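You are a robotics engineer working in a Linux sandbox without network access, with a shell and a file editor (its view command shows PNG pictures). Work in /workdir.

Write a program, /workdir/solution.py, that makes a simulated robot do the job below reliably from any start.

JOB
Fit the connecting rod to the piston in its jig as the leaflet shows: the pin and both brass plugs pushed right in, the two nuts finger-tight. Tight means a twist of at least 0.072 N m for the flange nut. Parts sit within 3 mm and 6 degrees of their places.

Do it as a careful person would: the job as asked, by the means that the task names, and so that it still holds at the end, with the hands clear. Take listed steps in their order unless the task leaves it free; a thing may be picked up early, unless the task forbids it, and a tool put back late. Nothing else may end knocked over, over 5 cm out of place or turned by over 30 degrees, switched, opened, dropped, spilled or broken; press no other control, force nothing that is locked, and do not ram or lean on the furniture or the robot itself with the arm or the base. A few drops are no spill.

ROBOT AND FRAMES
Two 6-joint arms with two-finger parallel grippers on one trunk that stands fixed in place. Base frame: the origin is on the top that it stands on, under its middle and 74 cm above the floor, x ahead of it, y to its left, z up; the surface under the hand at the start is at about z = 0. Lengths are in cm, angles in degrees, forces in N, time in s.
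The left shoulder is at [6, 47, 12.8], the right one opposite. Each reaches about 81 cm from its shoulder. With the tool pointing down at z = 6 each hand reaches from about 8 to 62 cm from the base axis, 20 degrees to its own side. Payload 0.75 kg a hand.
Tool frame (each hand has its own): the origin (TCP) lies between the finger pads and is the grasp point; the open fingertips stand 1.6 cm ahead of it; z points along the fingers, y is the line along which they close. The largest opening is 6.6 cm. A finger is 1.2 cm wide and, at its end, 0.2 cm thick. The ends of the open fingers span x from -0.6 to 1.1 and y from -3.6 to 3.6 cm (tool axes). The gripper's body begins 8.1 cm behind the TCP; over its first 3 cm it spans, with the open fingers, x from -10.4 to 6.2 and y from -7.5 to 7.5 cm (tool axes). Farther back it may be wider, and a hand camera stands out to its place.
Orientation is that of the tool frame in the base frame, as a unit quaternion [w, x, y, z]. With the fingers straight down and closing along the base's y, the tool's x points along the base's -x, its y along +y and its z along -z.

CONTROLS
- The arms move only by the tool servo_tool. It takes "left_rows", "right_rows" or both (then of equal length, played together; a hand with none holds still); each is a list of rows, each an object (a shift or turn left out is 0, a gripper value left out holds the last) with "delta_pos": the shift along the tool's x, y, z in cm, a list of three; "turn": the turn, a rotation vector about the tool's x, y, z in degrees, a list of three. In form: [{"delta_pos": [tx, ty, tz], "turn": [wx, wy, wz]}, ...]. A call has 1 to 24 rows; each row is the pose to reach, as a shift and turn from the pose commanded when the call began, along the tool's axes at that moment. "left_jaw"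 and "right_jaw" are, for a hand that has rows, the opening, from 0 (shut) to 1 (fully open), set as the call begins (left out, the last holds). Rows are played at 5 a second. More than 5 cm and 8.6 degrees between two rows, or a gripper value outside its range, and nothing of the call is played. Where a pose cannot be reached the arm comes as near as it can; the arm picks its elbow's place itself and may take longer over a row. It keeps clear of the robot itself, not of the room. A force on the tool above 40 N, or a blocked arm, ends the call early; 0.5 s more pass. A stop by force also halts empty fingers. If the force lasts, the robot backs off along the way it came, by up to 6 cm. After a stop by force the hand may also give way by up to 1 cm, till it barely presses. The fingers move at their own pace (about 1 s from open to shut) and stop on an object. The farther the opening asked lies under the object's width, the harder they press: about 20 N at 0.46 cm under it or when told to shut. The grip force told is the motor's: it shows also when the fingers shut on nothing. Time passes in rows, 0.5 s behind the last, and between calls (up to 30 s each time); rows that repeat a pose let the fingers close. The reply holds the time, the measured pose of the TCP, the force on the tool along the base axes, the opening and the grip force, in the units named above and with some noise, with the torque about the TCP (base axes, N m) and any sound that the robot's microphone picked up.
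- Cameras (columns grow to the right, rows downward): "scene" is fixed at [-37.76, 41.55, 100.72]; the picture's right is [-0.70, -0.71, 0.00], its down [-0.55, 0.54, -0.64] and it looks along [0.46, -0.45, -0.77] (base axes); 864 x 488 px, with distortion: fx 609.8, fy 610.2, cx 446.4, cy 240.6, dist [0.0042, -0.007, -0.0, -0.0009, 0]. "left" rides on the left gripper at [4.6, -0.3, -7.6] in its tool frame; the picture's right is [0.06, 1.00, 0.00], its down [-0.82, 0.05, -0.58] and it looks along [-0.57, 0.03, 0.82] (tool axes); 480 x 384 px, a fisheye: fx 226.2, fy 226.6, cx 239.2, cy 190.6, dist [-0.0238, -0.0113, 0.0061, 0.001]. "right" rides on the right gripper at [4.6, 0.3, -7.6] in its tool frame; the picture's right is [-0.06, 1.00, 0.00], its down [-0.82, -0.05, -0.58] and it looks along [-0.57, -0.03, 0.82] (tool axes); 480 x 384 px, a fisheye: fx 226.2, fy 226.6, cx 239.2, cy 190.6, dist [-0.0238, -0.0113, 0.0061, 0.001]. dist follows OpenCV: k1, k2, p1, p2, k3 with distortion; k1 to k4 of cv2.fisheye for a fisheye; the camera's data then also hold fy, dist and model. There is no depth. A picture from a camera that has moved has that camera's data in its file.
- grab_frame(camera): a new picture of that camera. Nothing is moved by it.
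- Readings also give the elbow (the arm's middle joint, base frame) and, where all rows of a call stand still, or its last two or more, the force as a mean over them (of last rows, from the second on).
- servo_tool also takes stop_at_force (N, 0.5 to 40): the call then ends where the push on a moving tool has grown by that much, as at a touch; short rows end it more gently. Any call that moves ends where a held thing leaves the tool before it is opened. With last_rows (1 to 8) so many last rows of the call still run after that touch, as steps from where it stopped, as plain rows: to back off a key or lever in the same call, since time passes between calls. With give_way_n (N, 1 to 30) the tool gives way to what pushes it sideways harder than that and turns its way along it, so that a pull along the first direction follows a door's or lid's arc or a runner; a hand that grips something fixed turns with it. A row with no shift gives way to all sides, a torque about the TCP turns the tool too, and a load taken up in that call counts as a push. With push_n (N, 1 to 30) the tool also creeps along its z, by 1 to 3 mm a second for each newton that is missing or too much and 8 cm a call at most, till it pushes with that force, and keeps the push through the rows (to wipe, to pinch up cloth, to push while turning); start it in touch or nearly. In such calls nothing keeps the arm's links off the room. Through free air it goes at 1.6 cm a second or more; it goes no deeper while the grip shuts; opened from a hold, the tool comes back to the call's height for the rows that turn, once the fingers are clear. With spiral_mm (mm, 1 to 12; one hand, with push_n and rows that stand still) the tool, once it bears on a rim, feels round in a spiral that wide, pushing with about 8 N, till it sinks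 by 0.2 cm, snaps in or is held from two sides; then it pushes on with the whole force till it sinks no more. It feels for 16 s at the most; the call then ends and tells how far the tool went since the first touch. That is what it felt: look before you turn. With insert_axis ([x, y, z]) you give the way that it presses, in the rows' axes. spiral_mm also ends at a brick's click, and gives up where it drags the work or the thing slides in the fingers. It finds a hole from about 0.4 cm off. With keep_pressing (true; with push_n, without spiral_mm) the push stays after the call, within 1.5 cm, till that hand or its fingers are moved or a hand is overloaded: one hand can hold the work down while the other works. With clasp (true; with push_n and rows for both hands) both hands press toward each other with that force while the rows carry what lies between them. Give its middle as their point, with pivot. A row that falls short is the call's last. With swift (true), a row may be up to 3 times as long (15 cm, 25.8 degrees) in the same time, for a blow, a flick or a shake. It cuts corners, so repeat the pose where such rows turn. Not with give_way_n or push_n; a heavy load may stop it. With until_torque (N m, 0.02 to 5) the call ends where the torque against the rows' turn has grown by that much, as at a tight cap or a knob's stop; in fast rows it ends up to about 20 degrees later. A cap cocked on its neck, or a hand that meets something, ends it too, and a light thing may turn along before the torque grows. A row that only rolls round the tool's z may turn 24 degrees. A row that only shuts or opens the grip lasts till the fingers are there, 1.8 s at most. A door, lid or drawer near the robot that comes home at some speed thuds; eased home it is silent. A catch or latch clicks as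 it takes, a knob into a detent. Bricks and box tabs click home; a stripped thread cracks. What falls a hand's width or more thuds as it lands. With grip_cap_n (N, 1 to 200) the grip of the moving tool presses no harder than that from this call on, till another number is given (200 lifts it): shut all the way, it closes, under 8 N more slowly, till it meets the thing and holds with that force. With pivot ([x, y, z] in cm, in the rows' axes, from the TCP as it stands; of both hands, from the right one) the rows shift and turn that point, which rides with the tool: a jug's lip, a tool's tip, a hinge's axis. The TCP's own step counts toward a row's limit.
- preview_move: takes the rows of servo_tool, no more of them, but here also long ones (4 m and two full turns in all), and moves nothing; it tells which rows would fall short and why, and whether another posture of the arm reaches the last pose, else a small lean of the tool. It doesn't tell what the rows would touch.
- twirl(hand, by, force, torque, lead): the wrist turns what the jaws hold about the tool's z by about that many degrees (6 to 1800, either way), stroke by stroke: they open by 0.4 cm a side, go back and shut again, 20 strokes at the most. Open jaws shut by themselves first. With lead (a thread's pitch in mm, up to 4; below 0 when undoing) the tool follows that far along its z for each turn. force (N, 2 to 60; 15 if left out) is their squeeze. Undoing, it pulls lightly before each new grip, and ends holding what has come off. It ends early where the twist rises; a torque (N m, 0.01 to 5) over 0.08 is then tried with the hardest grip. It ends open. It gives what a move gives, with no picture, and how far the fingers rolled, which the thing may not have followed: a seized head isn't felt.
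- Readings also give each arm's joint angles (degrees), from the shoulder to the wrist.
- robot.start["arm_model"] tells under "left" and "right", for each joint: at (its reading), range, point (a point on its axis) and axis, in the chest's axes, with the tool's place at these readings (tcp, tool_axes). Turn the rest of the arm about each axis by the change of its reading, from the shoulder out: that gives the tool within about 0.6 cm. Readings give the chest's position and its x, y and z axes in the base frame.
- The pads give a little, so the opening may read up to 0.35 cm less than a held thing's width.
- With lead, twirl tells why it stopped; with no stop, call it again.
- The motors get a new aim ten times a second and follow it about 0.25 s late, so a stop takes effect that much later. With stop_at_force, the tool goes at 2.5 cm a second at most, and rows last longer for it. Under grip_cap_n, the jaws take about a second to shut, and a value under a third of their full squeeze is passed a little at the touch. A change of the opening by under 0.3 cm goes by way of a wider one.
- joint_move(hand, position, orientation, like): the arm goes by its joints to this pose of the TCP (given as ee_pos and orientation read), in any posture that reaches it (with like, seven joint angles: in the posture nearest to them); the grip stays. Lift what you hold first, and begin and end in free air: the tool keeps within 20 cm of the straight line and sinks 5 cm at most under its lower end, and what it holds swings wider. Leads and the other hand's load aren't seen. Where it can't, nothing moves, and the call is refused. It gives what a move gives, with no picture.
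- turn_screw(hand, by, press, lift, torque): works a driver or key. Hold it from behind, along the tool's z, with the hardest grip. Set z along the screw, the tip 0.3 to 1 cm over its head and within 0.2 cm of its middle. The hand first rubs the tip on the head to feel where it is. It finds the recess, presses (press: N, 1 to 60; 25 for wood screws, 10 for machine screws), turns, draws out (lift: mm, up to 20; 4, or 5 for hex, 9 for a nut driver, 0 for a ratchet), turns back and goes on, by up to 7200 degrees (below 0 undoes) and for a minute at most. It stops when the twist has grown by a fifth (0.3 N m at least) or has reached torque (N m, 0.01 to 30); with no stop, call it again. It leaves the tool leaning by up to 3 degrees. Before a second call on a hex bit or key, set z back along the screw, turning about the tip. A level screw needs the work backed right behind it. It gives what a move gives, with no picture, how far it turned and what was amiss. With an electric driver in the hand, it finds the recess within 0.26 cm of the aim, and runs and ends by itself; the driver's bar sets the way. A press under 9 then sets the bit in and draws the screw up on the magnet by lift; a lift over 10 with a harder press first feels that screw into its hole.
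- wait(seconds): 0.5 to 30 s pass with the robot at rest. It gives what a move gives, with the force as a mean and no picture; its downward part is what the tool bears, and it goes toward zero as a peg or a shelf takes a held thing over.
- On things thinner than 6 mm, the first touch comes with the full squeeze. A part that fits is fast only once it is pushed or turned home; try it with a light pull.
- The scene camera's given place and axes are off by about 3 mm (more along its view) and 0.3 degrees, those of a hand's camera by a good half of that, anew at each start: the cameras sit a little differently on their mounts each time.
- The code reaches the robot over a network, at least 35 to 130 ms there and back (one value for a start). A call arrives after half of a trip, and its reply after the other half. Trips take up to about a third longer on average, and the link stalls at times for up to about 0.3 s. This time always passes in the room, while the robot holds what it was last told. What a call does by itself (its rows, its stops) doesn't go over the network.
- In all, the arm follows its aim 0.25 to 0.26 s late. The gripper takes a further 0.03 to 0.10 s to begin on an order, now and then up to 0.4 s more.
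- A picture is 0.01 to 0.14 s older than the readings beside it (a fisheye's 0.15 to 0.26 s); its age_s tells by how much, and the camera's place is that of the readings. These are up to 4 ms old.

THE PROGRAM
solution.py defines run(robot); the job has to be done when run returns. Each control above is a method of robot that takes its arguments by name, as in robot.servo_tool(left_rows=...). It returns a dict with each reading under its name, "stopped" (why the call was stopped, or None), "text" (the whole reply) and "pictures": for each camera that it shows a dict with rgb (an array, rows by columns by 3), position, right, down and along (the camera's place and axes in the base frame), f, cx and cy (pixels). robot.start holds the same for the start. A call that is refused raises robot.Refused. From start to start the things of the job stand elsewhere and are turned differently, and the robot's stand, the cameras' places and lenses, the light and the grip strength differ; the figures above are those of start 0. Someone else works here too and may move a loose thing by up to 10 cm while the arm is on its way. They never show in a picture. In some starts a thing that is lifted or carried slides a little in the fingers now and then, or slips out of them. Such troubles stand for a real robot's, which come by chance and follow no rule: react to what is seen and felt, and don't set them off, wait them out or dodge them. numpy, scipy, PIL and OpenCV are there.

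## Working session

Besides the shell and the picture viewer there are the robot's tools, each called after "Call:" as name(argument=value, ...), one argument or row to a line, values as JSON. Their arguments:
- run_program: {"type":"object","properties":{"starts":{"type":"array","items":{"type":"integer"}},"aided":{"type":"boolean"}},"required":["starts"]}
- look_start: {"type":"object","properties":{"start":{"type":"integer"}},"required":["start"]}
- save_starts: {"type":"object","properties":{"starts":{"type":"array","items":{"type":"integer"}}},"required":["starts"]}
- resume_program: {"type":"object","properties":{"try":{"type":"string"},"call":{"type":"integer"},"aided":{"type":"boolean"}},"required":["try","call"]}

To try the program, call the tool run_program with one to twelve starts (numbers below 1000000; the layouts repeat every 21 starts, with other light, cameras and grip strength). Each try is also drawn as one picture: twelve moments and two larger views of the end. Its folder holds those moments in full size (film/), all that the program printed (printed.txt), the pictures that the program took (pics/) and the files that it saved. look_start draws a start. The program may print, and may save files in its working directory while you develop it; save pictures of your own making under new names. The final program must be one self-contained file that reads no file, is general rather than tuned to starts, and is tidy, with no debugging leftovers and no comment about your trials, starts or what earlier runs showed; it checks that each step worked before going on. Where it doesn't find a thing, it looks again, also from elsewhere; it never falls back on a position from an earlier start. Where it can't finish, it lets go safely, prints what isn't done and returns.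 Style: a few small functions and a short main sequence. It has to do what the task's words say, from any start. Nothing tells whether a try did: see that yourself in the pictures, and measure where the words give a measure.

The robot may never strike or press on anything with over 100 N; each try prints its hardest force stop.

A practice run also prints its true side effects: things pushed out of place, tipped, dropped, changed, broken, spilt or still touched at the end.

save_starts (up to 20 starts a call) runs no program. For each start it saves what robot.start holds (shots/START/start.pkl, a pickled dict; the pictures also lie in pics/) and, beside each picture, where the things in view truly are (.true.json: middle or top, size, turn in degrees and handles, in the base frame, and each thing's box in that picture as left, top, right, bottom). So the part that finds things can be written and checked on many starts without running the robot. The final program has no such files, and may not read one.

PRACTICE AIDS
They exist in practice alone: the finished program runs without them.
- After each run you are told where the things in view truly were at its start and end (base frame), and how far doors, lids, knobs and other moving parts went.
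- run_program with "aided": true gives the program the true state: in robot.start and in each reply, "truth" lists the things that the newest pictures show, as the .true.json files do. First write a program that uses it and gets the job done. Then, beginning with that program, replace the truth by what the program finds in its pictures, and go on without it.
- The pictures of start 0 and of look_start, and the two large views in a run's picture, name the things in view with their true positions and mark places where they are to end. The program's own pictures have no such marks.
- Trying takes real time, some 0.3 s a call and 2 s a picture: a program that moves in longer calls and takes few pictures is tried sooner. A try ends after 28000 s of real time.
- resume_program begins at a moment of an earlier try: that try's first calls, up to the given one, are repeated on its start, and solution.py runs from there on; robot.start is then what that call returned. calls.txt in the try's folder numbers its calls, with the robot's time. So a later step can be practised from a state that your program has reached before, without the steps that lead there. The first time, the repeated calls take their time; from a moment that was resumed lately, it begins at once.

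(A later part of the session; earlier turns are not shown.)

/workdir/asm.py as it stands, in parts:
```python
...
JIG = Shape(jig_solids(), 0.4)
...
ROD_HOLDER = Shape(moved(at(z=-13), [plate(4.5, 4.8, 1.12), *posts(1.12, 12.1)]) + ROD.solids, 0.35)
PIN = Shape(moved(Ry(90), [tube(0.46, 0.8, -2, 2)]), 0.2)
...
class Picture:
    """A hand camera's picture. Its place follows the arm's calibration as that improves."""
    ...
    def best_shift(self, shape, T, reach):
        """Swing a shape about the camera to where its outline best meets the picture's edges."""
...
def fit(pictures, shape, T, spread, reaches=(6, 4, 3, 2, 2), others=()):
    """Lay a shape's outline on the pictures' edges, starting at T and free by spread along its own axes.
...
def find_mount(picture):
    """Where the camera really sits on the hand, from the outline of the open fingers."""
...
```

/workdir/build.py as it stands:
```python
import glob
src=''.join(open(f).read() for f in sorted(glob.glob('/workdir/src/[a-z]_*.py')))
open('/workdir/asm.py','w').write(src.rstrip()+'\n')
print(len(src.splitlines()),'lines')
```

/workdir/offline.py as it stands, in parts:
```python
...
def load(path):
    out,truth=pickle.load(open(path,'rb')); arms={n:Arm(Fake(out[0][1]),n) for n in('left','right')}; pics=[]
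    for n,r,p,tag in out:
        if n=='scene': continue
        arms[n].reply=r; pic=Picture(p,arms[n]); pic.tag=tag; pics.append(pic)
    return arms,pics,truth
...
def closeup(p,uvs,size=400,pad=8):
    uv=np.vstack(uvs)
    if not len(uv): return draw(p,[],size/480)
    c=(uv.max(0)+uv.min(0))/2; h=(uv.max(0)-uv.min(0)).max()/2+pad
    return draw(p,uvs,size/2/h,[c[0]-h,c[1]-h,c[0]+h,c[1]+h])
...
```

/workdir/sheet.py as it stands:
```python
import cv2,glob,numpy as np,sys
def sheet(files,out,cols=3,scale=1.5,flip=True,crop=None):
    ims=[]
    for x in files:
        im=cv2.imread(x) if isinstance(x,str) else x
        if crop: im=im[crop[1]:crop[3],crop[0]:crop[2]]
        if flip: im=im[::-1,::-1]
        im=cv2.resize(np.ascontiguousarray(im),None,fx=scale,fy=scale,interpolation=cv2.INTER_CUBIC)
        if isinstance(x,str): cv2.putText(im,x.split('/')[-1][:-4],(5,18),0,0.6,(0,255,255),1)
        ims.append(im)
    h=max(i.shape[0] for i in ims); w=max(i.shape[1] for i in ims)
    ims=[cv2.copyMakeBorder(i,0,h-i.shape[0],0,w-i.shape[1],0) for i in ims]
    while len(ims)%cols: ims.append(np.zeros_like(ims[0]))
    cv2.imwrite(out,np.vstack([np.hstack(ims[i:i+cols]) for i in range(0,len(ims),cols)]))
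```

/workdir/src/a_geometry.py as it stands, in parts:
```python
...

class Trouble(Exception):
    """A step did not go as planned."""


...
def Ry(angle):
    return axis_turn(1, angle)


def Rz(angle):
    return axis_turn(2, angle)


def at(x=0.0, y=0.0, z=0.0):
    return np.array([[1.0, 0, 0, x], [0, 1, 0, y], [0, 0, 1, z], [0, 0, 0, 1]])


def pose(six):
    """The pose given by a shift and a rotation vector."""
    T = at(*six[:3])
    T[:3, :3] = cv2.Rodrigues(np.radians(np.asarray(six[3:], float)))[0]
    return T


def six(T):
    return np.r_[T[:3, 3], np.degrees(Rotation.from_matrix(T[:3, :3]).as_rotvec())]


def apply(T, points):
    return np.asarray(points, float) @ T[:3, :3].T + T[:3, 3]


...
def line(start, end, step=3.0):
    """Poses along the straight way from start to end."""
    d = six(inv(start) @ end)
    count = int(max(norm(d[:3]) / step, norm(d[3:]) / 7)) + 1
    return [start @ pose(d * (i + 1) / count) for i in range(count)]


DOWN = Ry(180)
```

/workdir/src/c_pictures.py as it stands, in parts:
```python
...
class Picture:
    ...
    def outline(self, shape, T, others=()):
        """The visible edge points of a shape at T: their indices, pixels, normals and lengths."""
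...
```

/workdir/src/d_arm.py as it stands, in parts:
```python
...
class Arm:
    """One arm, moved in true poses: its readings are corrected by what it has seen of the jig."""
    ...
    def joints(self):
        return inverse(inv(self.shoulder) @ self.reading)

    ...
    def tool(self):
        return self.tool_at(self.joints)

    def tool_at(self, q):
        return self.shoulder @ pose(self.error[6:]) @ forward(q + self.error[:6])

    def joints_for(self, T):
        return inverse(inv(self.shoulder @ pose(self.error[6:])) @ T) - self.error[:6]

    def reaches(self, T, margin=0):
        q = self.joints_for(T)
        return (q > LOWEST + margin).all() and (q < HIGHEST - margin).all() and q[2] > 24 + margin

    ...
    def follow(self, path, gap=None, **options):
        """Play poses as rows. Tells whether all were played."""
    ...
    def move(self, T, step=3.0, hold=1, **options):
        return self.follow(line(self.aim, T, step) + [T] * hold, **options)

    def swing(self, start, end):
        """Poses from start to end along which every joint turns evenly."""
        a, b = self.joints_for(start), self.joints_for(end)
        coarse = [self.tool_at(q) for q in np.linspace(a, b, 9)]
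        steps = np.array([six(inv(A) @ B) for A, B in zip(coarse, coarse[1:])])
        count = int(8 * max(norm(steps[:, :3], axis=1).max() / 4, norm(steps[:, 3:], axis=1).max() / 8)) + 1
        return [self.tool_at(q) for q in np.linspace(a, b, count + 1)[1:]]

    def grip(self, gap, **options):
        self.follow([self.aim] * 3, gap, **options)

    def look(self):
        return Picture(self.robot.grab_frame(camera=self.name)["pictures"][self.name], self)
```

View /workdir/tmp/a.png

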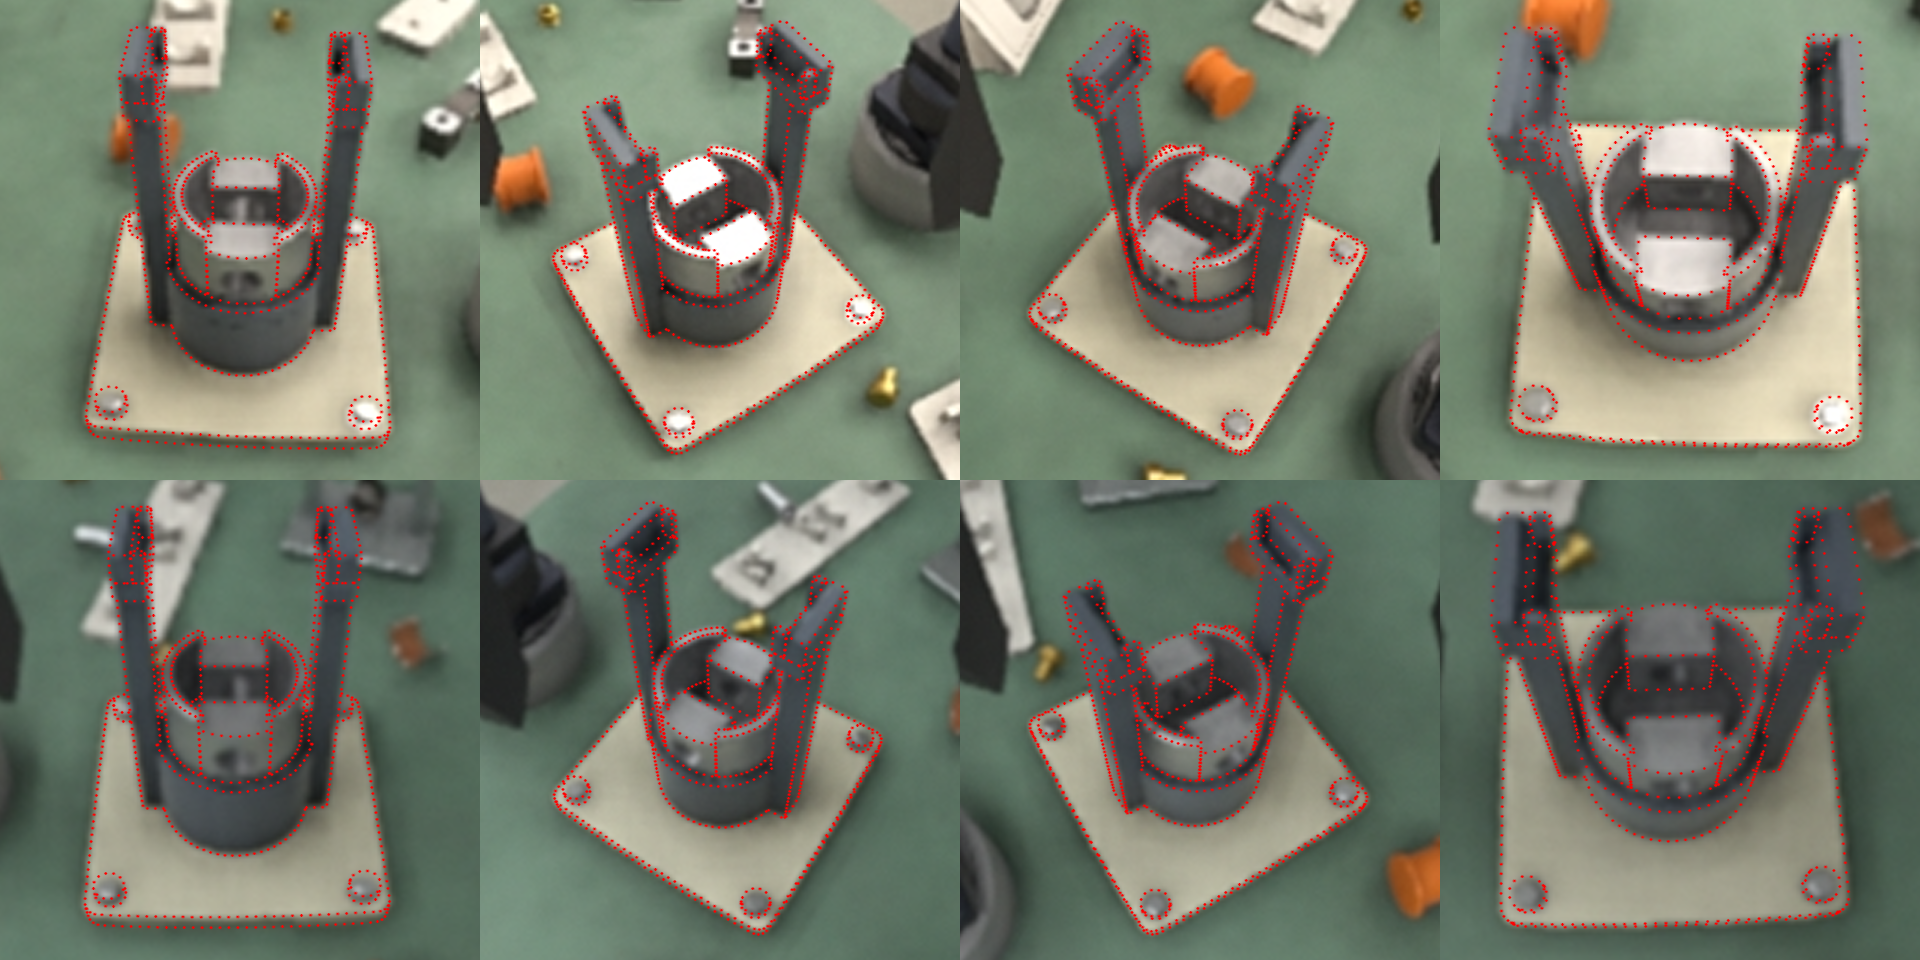

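```bash
cd /workdir && python - <<'E'
import re
s=open('src/d_arm.py').read()
s=s.replace('''    def grip(self, gap, **options):''','''    def settle(self, T, point, back, tolerance=0.05, tries=5):
        """Bring a point of the tool precisely to where it is at T, running up from back each time.

        Friction leaves the joints short of their aim, but alike at each run-up. Gives the shift that makes up for it.
        """
        shift = np.zeros(3)
        for _ in range(tries):
            aim = at(*shift) @ T
            start = at(*back) @ aim
            self.follow(line(self.aim, start) + [start] + line(start, aim, 0.6) + [aim] * 2)
            miss = apply(T, point) - apply(self.tool, point)
            note("settle", miss, six(inv(T) @ self.tool)[3:])
            if norm(miss) < tolerance:
                break
            shift += miss
        return at(*shift)

    def grip(self, gap, **options):''')
open('src/d_arm.py','w').write(s)
s=open('src/a_geometry.py').read()
s=s.replace('''class Trouble(''','''def note(*words):
    pass


class Trouble(''')
open('src/a_geometry.py','w').write(s)
E
cat > src/e_calibration.py <<'E'
# ---------------------------------------------------------------- calibration on the jig

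ARM_SPREAD = np.array([1, 1, 1, 2, 2, 2, 0.2, 0.2, 0.2, 0.3, 0.3, 0.3])


class Calibration:
    """The jig's place and the arms' errors, solved together from all sightings of the jig."""

    def __init__(self, arms, jig):
        self.arms, self.rough, self.jig = arms, jig, jig
        self.sightings, self.x = [], np.zeros(27)

    def residuals(self, x):
        self.jig = self.rough @ at(x[0], x[1]) @ Rz(x[2])
        self.arms[0].error, self.arms[1].error = x[3:15], x[15:]
        misses = [weight @ six(inv(arm.tool_at(q) @ seen) @ self.jig) for arm, q, seen, weight in self.sightings]
        return np.concatenate([x[3:] / np.tile(ARM_SPREAD, 2), *[m / (1 + m @ m / 25) ** 0.25 for m in misses]])

    def add(self, picture, T, information):
        doubt = 2 * inv(information + 1e-3 * np.eye(6)) + np.diag([0.02] * 3 + [0.05] * 3) ** 2
        self.sightings.append((picture.arm, picture.joints, inv(picture.tool) @ T, np.linalg.cholesky(inv(doubt)).T))

    def solve(self):
        self.x = least_squares(self.residuals, self.x, max_nfev=15, ftol=1e-3).x
        self.residuals(self.x)


def view(target, azimuth, elevation, distance, off_centre=25):
    """The tool pose from which the camera sees a target in the clear part of its picture."""
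    camera = at(*target) @ Rz(azimuth) @ Ry(elevation) @ at(-distance)
    return camera @ Ry(90 + off_centre) @ at(-4.6, 0, 7.6)


E
python build.py
cat > dev.py <<'E'
import sys; sys.path.insert(0,'/workdir')
import os; os.environ['OMP_NUM_THREADS']=os.environ['OPENBLAS_NUM_THREADS']='1'
import asm,pickle,time
from asm import *
np.set_printoptions(precision=2,suppress=True,linewidth=170)
class Log:
    """wraps the robot: counts calls, logs to log.txt"""
    def __init__(s,robot,first=0):
        s.r=robot; s.start=robot.start; s.n=first; s.f=open('log.txt','w',buffering=1); s.Refused=robot.Refused; s.t=0; s.truth={}; s.pics=[]
        asm.note=s.note; s.see(robot.start)
    def note(s,*a): print(f'[{s.n} {s.t:.0f}s]',*[round(float(x),2) if isinstance(x,(float,np.floating)) else x for x in a],file=s.f)
    def see(s,r):
        if r.get('truth'):
            d={}
            for t in r['truth']: d.setdefault(t['name'],[]).append(t)
            s.truth.update(d); s.fresh=d
    def __getattr__(s,k):
        if k.startswith('__'): raise AttributeError(k)
        def call(**kw):
            s.n+=1; r=getattr(s.r,k)(**kw); s.t=r.get('time_s',s.t); s.see(r)
            if k!='grab_frame':
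                ex=[l for l in r['text'].split('\n') if not l.startswith(('left_','right_','chest','time_s')) and 'joints allow' not in l]
                if ex or r['stopped']: s.note('!!',k,r['stopped'],ex)
            return r
        return call
    def show(s,*names):
        s.fresh={}; s.grab_frame(camera='scene')
        for n in names: s.note('TRUTH',n,[(t['centre'],t['yaw'],t['tilt']) for t in s.fresh.get(n,[])])
def state(a): return f"{a.name} p{a.tool[:3,3]} aim{a.aim[:3,3]-a.tool[:3,3]} gap {a.gap} grip {a.reply[a.name+'_grip_force']} F{a.reply.get(a.name+'_mean force',a.reply[a.name+'_force'])} T{a.reply[a.name+'_torque']}"
def save(robot,name,arms,**kw):
    for a in arms: a.robot=None
    pickle.dump((robot.n,arms,kw),open(name+'.pkl','wb'))
    for a in arms: a.robot=robot
    robot.note('SAVED',name)
def restore(robot,path):
    n,arms,kw=pickle.load(open('/workdir/runs/'+path+'.pkl','rb')); robot.n=n
    for a in arms: a.robot=robot
    return arms,kw
def go(a,T,hold=2,**kw):
    if not a.reaches(T): asm.note('UNREACHABLE',a.joints_for(T))
    return a.follow(a.swing(a.aim,T)+[T]*hold,**kw)
def park(a): go(a,at(22,33*a.side,30)@Rz(-60*a.side)@DOWN,0)
def begin(robot):
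    arms=[Arm(robot,'left'),Arm(robot,'right')]; P=robot.truth['piston'][0]; J=at(*P['centre'][:2])@Rz(-90)
    for a in arms: a.mount=find_mount(Picture(robot.start['pictures'][a.name],a)); park(a)
    cal=Calibration(arms,J)
    for a in arms:
        for az,el,dist in [(90,45,34),(125,55,30),(60,60,29),(90,68,27)]:
            go(a,view([*J[:2,3],9],-az*a.side,el,dist)); p=a.look()
            T,sc,H=fit([p],JIG,p.best_shift(JIG,J,30),[2,2,2,4,4,4],(8,6,4,3,2,2)); cal.add(p,T,H)
        park(a)
    cal.solve(); robot.note('cal',cal.x)
    return arms,cal
E
cat > solution.py <<'E'
import sys; sys.path.insert(0,'/workdir')
from dev import *
def run(robot):
    robot=Log(robot); note=robot.note
    arms,cal=begin(robot); L,R=arms; J=cal.jig; pics=[]
    t=robot.truth['connecting rod'][0]; O=at(*t['centre'][:2],13)@Rz(t['yaw'])
    for az in (-60,-110):
        go(L,view([*O[:2,3],9],az,55,27)); pics.append(L.look())
    O,sc,_=fit(pics,ROD_HOLDER,O,[1,1,.2,1,1,5]); note('rod',six(O),sc,t['centre'],t['yaw'])
    save(robot,'cal',arms,cal=cal,O=O)
    G=at(0,-.3,-.55)@Rz(90)@DOWN
    if abs(L.joints_for(O@G)[5])>90: O=O@Rz(180)
    go(L,at(z=9)@O@G,gap=4.0)
    S=L.settle(at(z=3)@O@G,[0,0,0],[.7,0,1.5],.1); pics.append(L.look())
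    L.move(S@O@G,1,2); note(state(L),six(inv(O@G)@L.tool)); L.grip(0); note(state(L),six(inv(O@G)@L.tool)); held=inv(L.tool)@O
    L.move(S@at(z=3)@O@G,.7,0); L.move(S@at(z=12.5)@O@G,2,2); note(state(L)); robot.show('connecting rod'); note('believed',apply(L.tool@held,[0,0,-3.97])); pics.append(L.look())
    held=inv(G)
    goal=min([J@at(z=17.2)@Rz(a) for a in (0,180)],key=lambda T:abs(L.joints_for(T@G)[5]))
    go(L,at(0,8,6)@goal@G); L.move(at(0,0,6)@goal@G,2,2); pics.append(L.look())
    S=L.settle(at(z=3.2)@goal@G,[0,0,8],[.7,0,1.5]); pics.append(L.look()); robot.show('connecting rod')
    save(robot,'rodover',arms,cal=cal,S=S,goal=goal,G=G)
    for z in (2.2,1.5,1,.5,0,-.4):
        L.move(S@at(z=z)@goal@G,.5,2); note(z,state(L),six(inv(goal@G)@L.tool))
    robot.show('connecting rod'); L.move(S@goal@G); L.grip(3.5); L.move(at(z=7)@goal@G,1.5); robot.show('connecting rod','piston'); pics.append(L.look())
    park(L); save(robot,'rodin',arms,cal=cal,pics=pics)
E
```

```text
515 lines
```

Call:
run_program(
  starts=[9],
  aided=true,
)

```text
start 9: the program ran to its end; ended at 89 s after 60 calls; force stops 0; side effects: none; picture: runs/014_start9/film.png
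truly, at the start (base frame, cm): connecting rod middle [34.3, 15.5, 9.0], turned -84.0 degrees; gudgeon pin middle [-0.1, 26.3, 0.8], turned 57.0 degrees; pin plug middle [4.4, 19.7, 0.7], turned -175.0 degrees; pin plug middle [15.5, 35.8, 0.7], turned 19.0 degrees; rod shell middle [23.0, 12.1, 0.8], turned -3.0 degrees; setting mandrel middle [27.4, -31.1, 1.7], turned 60.0 degrees; rod cap middle [33.4, 3.4, 1.1], turned -176.0 degrees; flange nut middle [5.6, -19.4, 0.5], turned -69.0 degrees; flange nut middle [1.1, -27.4, 0.5], turned 114.0 degrees; piston middle [16.0, 0.0, 7.1], turned -90.0 degrees; rod holder middle [34.3, 15.5, 6.1], turned -84.0 degrees; leaflet middle [45.2, -24.9, 13.3], turned -79.0 degrees; mandrel holder middle [21.0, -24.0, 1.1], turned -90.0 degrees; pin holder middle [13.2, 26.0, 1.1], turned -118.0 degrees; blue bench bin middle [59.0, 47.0, 3.8], turned -87.0 degrees; nut holder middle [9.0, -29.0, 0.9], turned -90.0 degrees
truly, at the end (base frame, cm): connecting rod middle [16.0, 0.0, 13.3], turned -90.0 degrees; gudgeon pin middle [-0.1, 26.3, 0.8], turned 57.0 degrees; pin plug middle [4.4, 19.7, 0.7], turned -175.0 degrees; pin plug middle [15.5, 35.8, 0.7], turned 19.0 degrees; rod shell middle [23.0, 12.1, 0.8], turned -3.0 degrees; setting mandrel middle [27.4, -31.1, 1.7], turned 60.0 degrees; rod cap middle [33.4, 3.4, 1.1], turned -176.0 degrees; flange nut middle [5.6, -19.4, 0.5], turned -69.0 degrees; flange nut middle [1.1, -27.4, 0.5], turned 114.0 degrees; mandrel holder middle [21.0, -24.0, 1.1], turned -90.0 degrees; pin holder middle [13.2, 26.0, 1.1], turned -118.0 degrees; leaflet middle [45.2, -24.9, 13.3], turned -79.0 degrees; nut holder middle [9.0, -29.0, 0.9], turned -90.0 degrees; rod holder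 middle [34.1, 15.7, 6.1], turned -84.0 degrees; piston middle [16.0, 0.0, 7.1], turned -90.0 degrees
```

```bash
cd /workdir && cat runs/014_start9/log.txt; python - <<'E'
import glob
from sheet import sheet
f=sorted(glob.glob('runs/014_start9/pics/*left.png'))[5:]
sheet(f,'tmp/a.png',4,1,True)
E
```

```text
[20 30s] cal [-0.03  0.81 -0.3  -1.43  0.31 -0.05  4.8  -2.76 -3.03 -0.06 -0.17  0.09  0.23 -0.3  -0.13 -0.84 -0.21 -0.26 -0.01 -0.04  1.74  0.06  0.17 -0.04  0.32  0.55 -0.08]
[24 35s] rod [ 34.39  15.45  13.14   0.62  -0.64 -84.08] 0.31 [34.3, 15.5, 9.0] -84.0
[24 35s] SAVED cal
[26 42s] settle [-0.24 -0.07 -0.09] [-0.28 -0.26  0.13]
[27 44s] settle [-0.01  0.02  0.18] [-0.27 -0.14  0.17]
[28 46s] settle [-0.12  0.02 -0.15] [-0.27 -0.26  0.12]
[29 48s] settle [-0.02  0.04  0.13] [-0.27 -0.14  0.16]
[30 50s] settle [-0.02 -0.05  0.16] [-0.39 -0.15  0.17]
[32 52s] left p[34.03 15.46 13.08] aim[-0.31 -0.1  -0.27] gap 4.0 grip 0.0 F[0.48, 0.15, 0.61] T[0.01, 0.01, 0.0] [ 0.07  0.05 -0.5   0.07 -0.52 -0.14]
[33 54s] left p[33.99 15.47 12.96] aim[-0.27 -0.11 -0.15] gap 1.89 grip 26.1 F[-0.38, 0.72, 2.53] T[-0.03, 0.0, -0.02] [ 0.11  0.06 -0.38 -0.03 -0.53 -0.12]
[35 57s] left p[33.84 15.48 24.21] aim[-0.13 -0.12  1.1 ] gap 1.89 grip 25.8 F[-0.29, 0.67, -4.24] T[-0.03, 0.0, 0.01]
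[36 57s] TRUTH connecting rod [([34.0, 15.6, 20.3], -84.0, 2)]
[36 57s] believed [34.2  15.55 20.4 ]
[41 64s] settle [-0.37 -0.06  0.91] [-1.25 -0.56 -0.04]
[42 66s] settle [-0.14 -0.03  0.09] [-1.47 -0.44  0.14]
[43 68s] settle [0.15 0.   0.05] [-1.44 -0.43  0.14]
[44 70s] settle [-0.02  0.07 -0.24] [-1.22 -0.53  0.11]
[45 72s] settle [-0.05 -0.05  0.29] [-1.58 -0.44  0.17]
[47 72s] TRUTH connecting rod [([16.8, -0.1, 15.7], -90.0, 2)]
[47 72s] SAVED rodover
[48 74s] 2.2 left p[16.43 -0.21 18.8 ] aim[-0.36  0.17  1.14] gap 1.89 grip 26.1 F[1.31, -3.39, -1.97] T[0.05, 0.11, -0.03] [ 0.07 -0.24 -2.15 -1.58 -0.45  0.29]
[49 75s] 1.5 left p[16.37 -0.22 18.4 ] aim[-0.29  0.18  0.84] gap 1.89 grip 25.8 F[0.9, -3.49, 2.65] T[0.06, -0.12, -0.01] [ 0.14 -0.25 -1.75 -1.33 -0.45 -0.08]
[50 77s] 1 left p[16.32 -0.2  18.13] aim[-0.24  0.15  0.61] gap 1.89 grip 26.3 F[0.67, -3.24, 3.65] T[0.17, -0.08, -0.06] [ 0.19 -0.22 -1.48 -1.1  -0.44 -0.01]
[51 78s] 0.5 left p[16.3  -0.19 18.05] aim[-0.23  0.14  0.19] gap 1.89 grip 25.5 F[0.51, -2.54, 6.21] T[0.08, -0.14, -0.03] [ 0.2  -0.21 -1.4  -0.51 -0.65 -0.06]
[52 80s] 0 left p[16.05 -0.15 17.85] aim[ 0.03  0.11 -0.1 ] gap 1.89 grip 26.2 F[-0.51, -0.87, 8.36] T[0.17, -0.12, 0.04] [ 0.46 -0.18 -1.2  -0.16 -0.64  0.24]
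[53 81s] -0.4 left p[16.03 -0.1  17.82] aim[ 0.05  0.06 -0.48] gap 1.89 grip 26.0 F[-0.36, -1.07, 10.89] T[0.22, -0.11, 0.0] [ 0.48 -0.13 -1.17  0.18 -0.63  0.28]
[54 81s] TRUTH connecting rod [([16.6, -0.2, 14.2], -90.0, 6)]
[58 85s] TRUTH connecting rod [([16.0, 0.0, 13.3], -90.0, 0)]
[58 85s] TRUTH piston [([16.0, 0.0, 7.1], -90.0, 0)]
[60 89s] SAVED rodin
```

View /workdir/tmp/a.png

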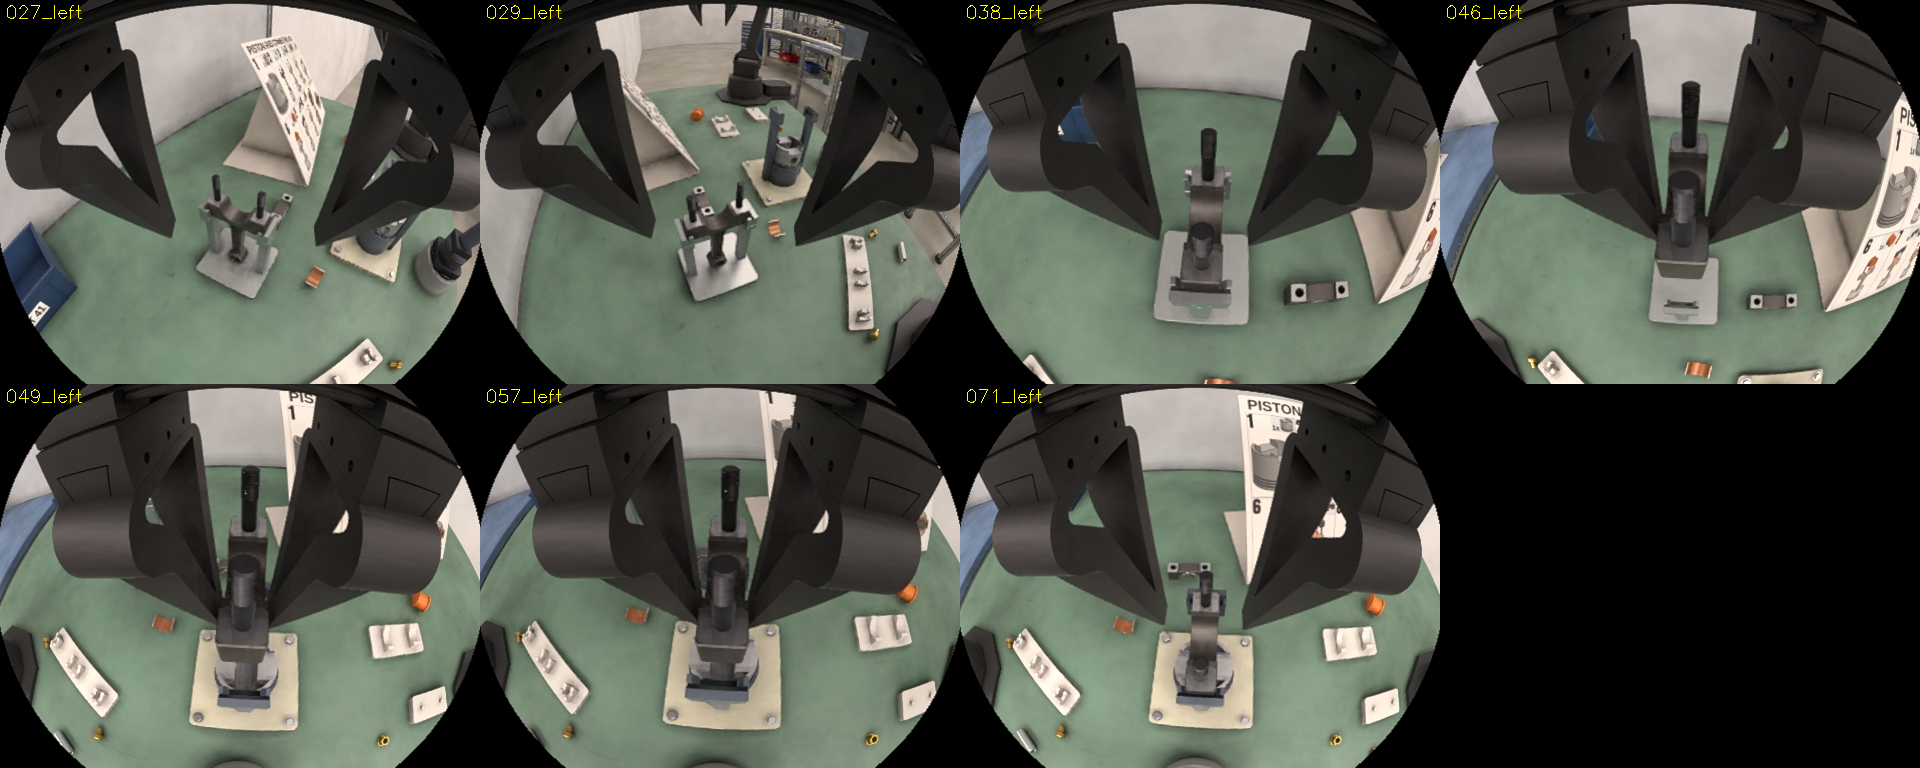

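```bash
cd /workdir && cat > t1.py <<'E'
from offline import *
n,arms,kw=pickle.load(open('runs/014_start9/rodin.pkl','rb')); cal=kw['cal']
def rep():
    print(cal.x)
    for arm,q,seen,w in cal.sightings: print(arm.name,q.round(),six(inv(arm.tool_at(q)@seen)@cal.jig))
rep(); ims=[]
for p in kw['pics'][-3:]:
    T,sc,H=fit([p],JIG,p.best_shift(JIG,cal.jig,20),[1,1,1,2,2,2],(8,6,4,3,2,2)); print(p.joints.round(),sc,six(inv(T)@cal.jig),np.sqrt(np.diag(inv(H))))
    ims.append(closeup(p,[p.outline(JIG,T)[1],p.outline(JIG,cal.jig)[1]],600))
sheet(ims,'tmp/a.png',3,1,False)
r=least_squares(cal.residuals,cal.x); print(r.cost,r.nfev); cal.x=r.x; cal.residuals(r.x); rep()
E
python t1.py
```

```text
[-0.03  0.81 -0.3  -1.43  0.31 -0.05  4.8  -2.76 -3.03 -0.06 -0.17  0.09  0.23 -0.3  -0.13 -0.84 -0.21 -0.26 -0.01 -0.04  1.74  0.06  0.17 -0.04  0.32  0.55 -0.08]
left [-67. -21. 105.  -7.  77.  23.] [ 0.04 -0.04 -0.03  0.   -0.16 -0.1 ]
left [-62.   8.  73.  -8.  95.  62.] [-0.    0.04 -0.02 -0.    0.09  0.03]
left [-83.   5.  77.   3.  94. -23.] [-0.03 -0.02  0.02 -0.07  0.1  -0.  ]
left [-77.  16.  62.   1. 105.  13.] [-0.    0.02  0.08  0.14 -0.04  0.09]
right [ 67. -21. 104.   8.  78. -23.] [ 0.   -0.05  0.04 -0.14  0.24 -0.04]
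right [ 62.   7.  74.   9.  94. -62.] [ 0.03 -0.01 -0.02 -0.08 -0.14  0.2 ]
right [83.  4. 78. -2. 94. 23.] [-0.02  0.01  0.02  0.1   0.19 -0.09]
right [ 77.  15.  63.  -1. 104. -13.] [-0.01  0.02  0.03  0.    0.07  0.05]
[-76.  26.  55.  -4. 103. -74.] 0.5163970753006917 [ 0.05 -0.08  0.07 -0.01  0.02 -0.04] [0.01 0.01 0.04 0.06 0.07 0.13]
[-76.  26.  59.  -4.  99. -74.] 0.4712293376448868 [ 0.07 -0.07  0.05  0.03 -0.01 -0.02] [0.01 0.01 0.03 0.06 0.05 0.1 ]
[-76.  26.  52.  -4. 105. -74.] 0.554244129827355 [ 0.02 -0.07  0.08 -0.04  0.05  0.08] [0.01 0.01 0.03 0.07 0.06 0.12]
19.432162945322904 3
[-0.03  0.81 -0.3  -1.43  0.31 -0.05  4.8  -2.76 -3.03 -0.06 -0.17  0.09  0.23 -0.3  -0.13 -0.84 -0.21 -0.26 -0.01 -0.04  1.74  0.06  0.17 -0.04  0.32  0.55 -0.08]
left [-67. -21. 105.  -7.  77.  23.] [ 0.04 -0.04 -0.03  0.   -0.16 -0.1 ]
left [-62.   8.  73.  -8.  95.  62.] [-0.    0.04 -0.02 -0.    0.09  0.03]
left [-83.   5.  77.   3.  94. -23.] [-0.03 -0.02  0.02 -0.07  0.1  -0.  ]
left [-77.  16.  62.   1. 105.  13.] [-0.    0.02  0.08  0.14 -0.04  0.09]
right [ 67. -21. 104.   8.  78. -23.] [ 0.   -0.05  0.04 -0.14  0.24 -0.04]
right [ 62.   7.  74.   9.  94. -62.] [ 0.03 -0.01 -0.02 -0.08 -0.14  0.2 ]
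right [83.  4. 78. -2. 94. 23.] [-0.02  0.01  0.02  0.1   0.19 -0.09]
right [ 77.  15.  63.  -1. 104. -13.] [-0.01  0.02  0.03  0.    0.07  0.05]
```

View /workdir/tmp/a.png

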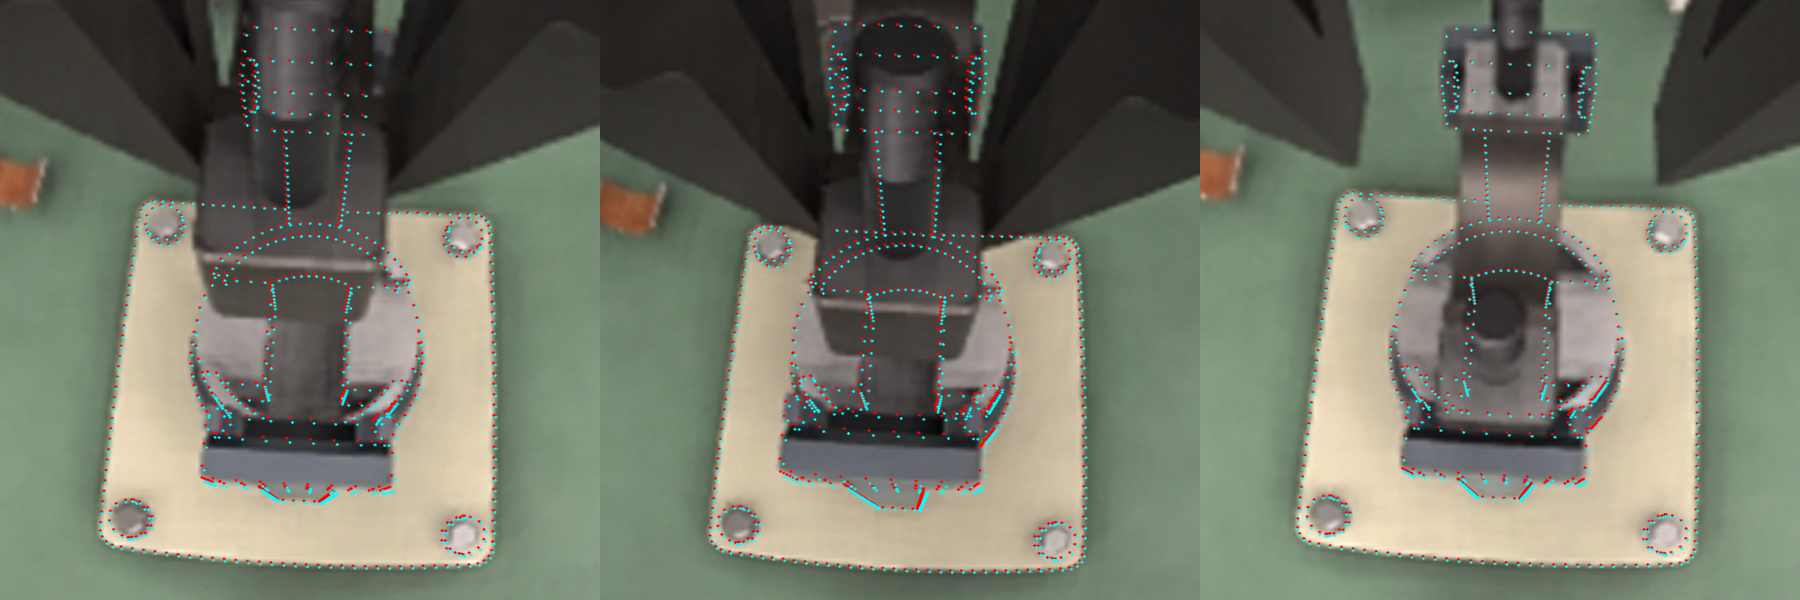

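```bash
cd /workdir && python - <<'E'
s=open('src/d_arm.py').read()
a=s.index('    def settle'); b=s.index('    def grip')
s=s[:a]+'''    def settle(self, T, point, back, tolerance=0.06, tries=5):
        """Come precisely to T, judged at a point of the tool, running up from back each time.

        Friction leaves the joints short of their aim, but alike at each run-up. Gives the aim that makes up for it.
        """
        aim, centre = T, at(*point)
        for attempt in range(tries):
            start = at(*back) @ aim
            self.follow(line(self.aim, start) + [start] + line(start, aim, 0.6) + [aim] * 2)
            miss = six(inv(self.tool @ centre) @ T @ centre)
            note("settle", T[:3, :3] @ miss[:3], miss[3:])
            if norm(miss[:3]) < tolerance and norm(miss[3:]) < 0.7 or attempt == tries - 1:
                return aim
            aim = aim @ centre @ pose(miss * (1 if attempt == 0 else 0.7)) @ inv(centre)

'''+s[b:]
open('src/d_arm.py','w').write(s)
E
python build.py
cat >> dev.py <<'E'
def anchor(cal):
    r=least_squares(lambda x:cal.residuals(np.r_[0,0,0,x]),cal.x[3:]); cal.x=np.r_[0,0,0,r.x]; cal.residuals(cal.x)
def slant(theta,px,pz):
    return at(px,0,pz)@Ry(180-theta)@at(.17,0,-1.6)
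E
cat > solution.py <<'E'
import sys; sys.path.insert(0,'/workdir')
from dev import *
def run(robot):
    robot=Log(robot); note=robot.note
    arms,kw=restore(robot,'014_start9/rodin'); cal=kw['cal']; anchor(cal); L,R=arms; J=cal.jig; pics=[]
    O=at(-.1,26.3,.8)@Rz(57-180); G=slant(40,-.6,-.05)
    note(L.joints_for(O@G),L.joints_for(O@Rz(180)@G))
    for az in (-100,-150):
        go(L,view(O[:3,3],az,65,19)); pics.append(L.look())
    O,sc,_=fit(pics,PIN,O,[.5,.5,.02,.01,.01,5]); note('pin',six(O),sc)
    go(L,at(z=8)@O@G,gap=3.0)
    A=L.settle(at(z=2)@O@G,[0,0,1.6],[.5,0,1.5],.1); pics.append(L.look())
    L.move(at(z=-2)@A,.7,2); note(state(L),six(inv(O@G)@L.tool)); L.grip(0); note(state(L),six(inv(O@G)@L.tool)); G=inv(O)@L.tool
    L.move(at(z=10)@A,2,2); note(state(L)); robot.show('gudgeon pin'); note('believed',(L.tool@inv(G))[:3,3]); pics.append(L.look())
    goal=J@at(z=7.2); tip=apply(inv(G),[2,0,0])
    go(L,at(0,5,8)@goal@at(-5.5)@G); L.move(at(0,2,1)@goal@at(-5.5)@G,2,2); pics.append(L.look())
    A=L.settle(goal@at(-5.4)@G,tip,[.6,1.3,.6]); pics.append(L.look()); robot.show('gudgeon pin'); note(L.joints)
    save(robot,'pinover',arms,cal=cal,A=A,goal=goal,G=G,pics=pics)
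    for d in (.4,.8,1.2,1.6,2,2.4,2.8,3.1):
        L.move(at(0,-d,0)@A,.4,2); note(d,state(L),apply(inv(goal)@L.tool,tip))
    robot.show('gudgeon pin'); pics.append(L.look()); L.grip(2.6); L.move(at(0,1,1)@A,1.5); robot.show('gudgeon pin','piston','connecting rod'); pics.append(L.look())
    save(robot,'pinin',arms,cal=cal,pics=pics)
E
```

```text
513 lines
```

Call:
resume_program(
  try="014_start9",
  call=60,
  aided=true,
)

```text
start 9: the program ran to its end; ended at 131 s after 38 calls; force stops 0; side effects: none; picture: runs/015_start9/film.png
truly, at the start (base frame, cm): connecting rod middle [34.3, 15.5, 9.0], turned -84.0 degrees; gudgeon pin middle [-0.1, 26.3, 0.8], turned 57.0 degrees; pin plug middle [4.4, 19.7, 0.7], turned -175.0 degrees; pin plug middle [15.5, 35.8, 0.7], turned 19.0 degrees; rod shell middle [23.0, 12.1, 0.8], turned -3.0 degrees; setting mandrel middle [27.4, -31.1, 1.7], turned 60.0 degrees; rod cap middle [33.4, 3.4, 1.1], turned -176.0 degrees; flange nut middle [5.6, -19.4, 0.5], turned -69.0 degrees; flange nut middle [1.1, -27.4, 0.5], turned 114.0 degrees; piston middle [16.0, 0.0, 7.1], turned -90.0 degrees; rod holder middle [34.3, 15.5, 6.1], turned -84.0 degrees; leaflet middle [45.2, -24.9, 13.3], turned -79.0 degrees; mandrel holder middle [21.0, -24.0, 1.1], turned -90.0 degrees; pin holder middle [13.2, 26.0, 1.1], turned -118.0 degrees; blue bench bin middle [59.0, 47.0, 3.8], turned -87.0 degrees; nut holder middle [9.0, -29.0, 0.9], turned -90.0 degrees
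truly, at the end (base frame, cm): connecting rod middle [16.0, 0.0, 13.3], turned -90.0 degrees; gudgeon pin middle [-0.1, 26.3, 0.8], turned 57.0 degrees; pin plug middle [4.4, 19.7, 0.7], turned -175.0 degrees; pin plug middle [15.5, 35.8, 0.7], turned 19.0 degrees; rod shell middle [23.0, 12.1, 0.8], turned -3.0 degrees; setting mandrel middle [27.4, -31.1, 1.7], turned 60.0 degrees; rod cap middle [33.4, 3.4, 1.1], turned -176.0 degrees; flange nut middle [5.6, -19.4, 0.5], turned -69.0 degrees; flange nut middle [1.1, -27.4, 0.5], turned 114.0 degrees; piston middle [16.0, 0.0, 7.1], turned -90.0 degrees; rod holder middle [34.1, 15.7, 6.1], turned -84.0 degrees; pin holder middle [13.2, 26.0, 1.1], turned -118.0 degrees; mandrel holder middle [21.0, -24.0, 1.1], turned -90.0 degrees; leaflet middle [45.2, -24.9, 13.3], turned -79.0 degrees; nut holder middle [9.0, -29.0, 0.9], turned -90.0 degrees
```

```bash
cd /workdir && cat runs/015_start9/log.txt; python - <<'E'
import glob
from sheet import sheet
f=sorted(glob.glob('runs/015_start9/pics/*left.png'))
print(f)
sheet(f[-8:],'tmp/a.png',4,1,True)
E
```

```text
[60 0s] [-71.7  -25.87 173.16 -88.46  32.06 127.64] [-110.22   18.    119.26    1.87   84.49 -169.  ]
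[64 94s] pin [   0.11   26.35    0.8     0.      0.   -120.88] 0.39
[66 98s] !! servo_tool None ["left hand out of reach, approached as far as the arm can: row 2 (row 2: the arm would meet the robot's body; short by 1.0 cm and 0.0 degrees)"]
[66 98s] settle [-0.61  0.06 -2.47] [ 0.54 -0.07 -0.96]
[67 99s] !! servo_tool None ["left hand out of reach, approached as far as the arm can: row 1 (row 1: the arm would meet the robot's body; short by 1.6 cm and 1.0 degrees)"]
[67 99s] settle [-0.59  0.06 -2.46] [ 0.51 -0.01 -0.84]
[68 100s] !! servo_tool None ["left hand out of reach, approached as far as the arm can: row 1 (row 1: the arm would meet the robot's body; short by 2.6 cm and 2.0 degrees)"]
[68 100s] settle [-0.59  0.06 -2.44] [ 0.51 -0.02 -0.85]
[69 101s] !! servo_tool None ["left hand out of reach, approached as far as the arm can: row 1 (row 1: the arm would meet the robot's body; short by 2.3 cm and 1.0 degrees)"]
[69 101s] settle [-0.6   0.04 -2.43] [ 0.48 -0.15 -0.84]
[70 102s] !! servo_tool None ["left hand out of reach, approached as far as the arm can: row 1 (row 1: the arm would meet the robot's body; short by 2.9 cm and 2.0 degrees)"]
[70 102s] settle [-0.6   0.04 -2.42] [ 0.53 -0.16 -0.75]
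[72 103s] !! servo_tool None ["left hand out of reach, approached as far as the arm can: row 1 (row 1: the arm would meet the robot's body; short by 0.6 cm and 0.0 degrees)"]
[72 103s] left p[ 1.59 27.86  6.31] aim[0. 0. 0.] gap 3.0 grip 0.0 F[0.0, -0.3, 1.7] T[0.08, -0.01, -0.06] [-2.63  0.5  -3.6  -0.52  0.17  0.74]
[73 104s] left p[ 1.7  27.85  6.26] aim[-0.1   0.02  0.05] gap 0.0 grip 20.6 F[1.25, -1.07, 0.38] T[0.02, -0.02, -0.08] [-2.57  0.59 -3.59 -0.99  0.28  0.65]
[74 105s] !! servo_tool None ["left hand out of reach, approached as far as the arm can: row 1 (row 1: the arm would meet the robot's body; short by 0.6 cm and 1.0 degrees)"]
[74 105s] left p[ 1.07 27.81  6.33] aim[0. 0. 0.] gap 0.0 grip 20.4 F[0.5, -0.2, 1.2] T[0.03, 0.01, -0.07]
[75 105s] TRUTH gudgeon pin [([-0.1, 26.3, 0.8], 57.0, 0)]
[75 105s] believed [-0.59 26.32  0.88]
[80 112s] settle [ 0.04 -0.79  1.03] [-0.65 -1.4   0.65]
[81 114s] settle [ 0.06  0.16 -0.01] [-0.05 -0.18  0.04]
[82 116s] settle [-0.02 -0.05  0.  ] [ 0.07  0.17 -0.27]
[84 116s] TRUTH gudgeon pin [([-0.1, 26.3, 0.8], 57.0, 0)]
[84 116s] [-65.57  -6.5  126.96 -38.07  27.45  52.42]
[84 116s] SAVED pinover
[85 118s] 0.4 left p[16.67  7.11 12.72] aim[-0.08 -0.55  0.86] gap 0.0 grip 20.6 F[-0.4, 2.23, -0.1] T[0.01, 0.04, -0.03] [-3.    0.1   0.07]
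[86 119s] 0.8 left p[16.57  6.74 12.73] aim[ 0.02 -0.58  0.85] gap 0.0 grip 20.4 F[-0.36, 2.64, 0.04] T[0.01, 0.04, -0.07] [-2.63 -0.02  0.07]
[87 121s] 1.2 left p[16.76  6.16 12.74] aim[-0.17 -0.4   0.84] gap 0.0 grip 20.5 F[-0.54, 2.17, -0.43] T[-0.05, -0.04, 0.04] [-2.04  0.23  0.08]
[88 122s] 1.6 left p[16.7   5.88 12.67] aim[-0.11 -0.52  0.91] gap 0.0 grip 20.4 F[-0.98, 2.27, 0.07] T[-0.02, 0.01, -0.05] [-1.78  0.15  0.  ]
[89 124s] 2 left p[16.68  5.44 12.67] aim[-0.09 -0.47  0.92] gap 0.0 grip 19.9 F[-0.63, 2.17, -0.45] T[-0.01, 0.01, -0.02] [-1.32  0.12  0.01]
[90 125s] 2.4 left p[16.58  5.15 12.68] aim[ 0.01 -0.59  0.9 ] gap 0.0 grip 20.2 F[-0.59, 2.54, 0.02] T[0.01, 0.02, -0.04] [-1.05  0.02  0.02]
[91 126s] 2.8 left p[16.68  4.65 12.68] aim[-0.09 -0.49  0.9 ] gap 0.0 grip 20.1 F[-0.55, 2.1, -0.19] T[-0.02, 0.02, -0.02] [-0.54  0.12  0.02]
[92 128s] 3.1 left p[16.63  4.4  12.68] aim[-0.04 -0.53  0.9 ] gap 0.0 grip 20.7 F[-0.72, 2.78, -0.18] T[0.02, -0.02, -0.01] [-0.28  0.07  0.02]
[93 128s] TRUTH gudgeon pin [([-0.1, 26.3, 0.8], 57.0, 0)]
[97 131s] TRUTH gudgeon pin [([-0.1, 26.3, 0.8], 57.0, 0)]
[97 131s] TRUTH piston [([16.0, 0.0, 7.1], -90.0, 0)]
[97 131s] TRUTH connecting rod [([16.0, 0.0, 13.3], -90.0, 0)]
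[98 131s] SAVED pinin
['runs/015_start9/pics/077_left.png', 'runs/015_start9/pics/080_left.png', 'runs/015_start9/pics/088_left.png', 'runs/015_start9/pics/093_left.png', 'runs/015_start9/pics/096_left.png', 'runs/015_start9/pics/101_left.png', 'runs/015_start9/pics/113_left.png', 'runs/015_start9/pics/117_left.png']
```

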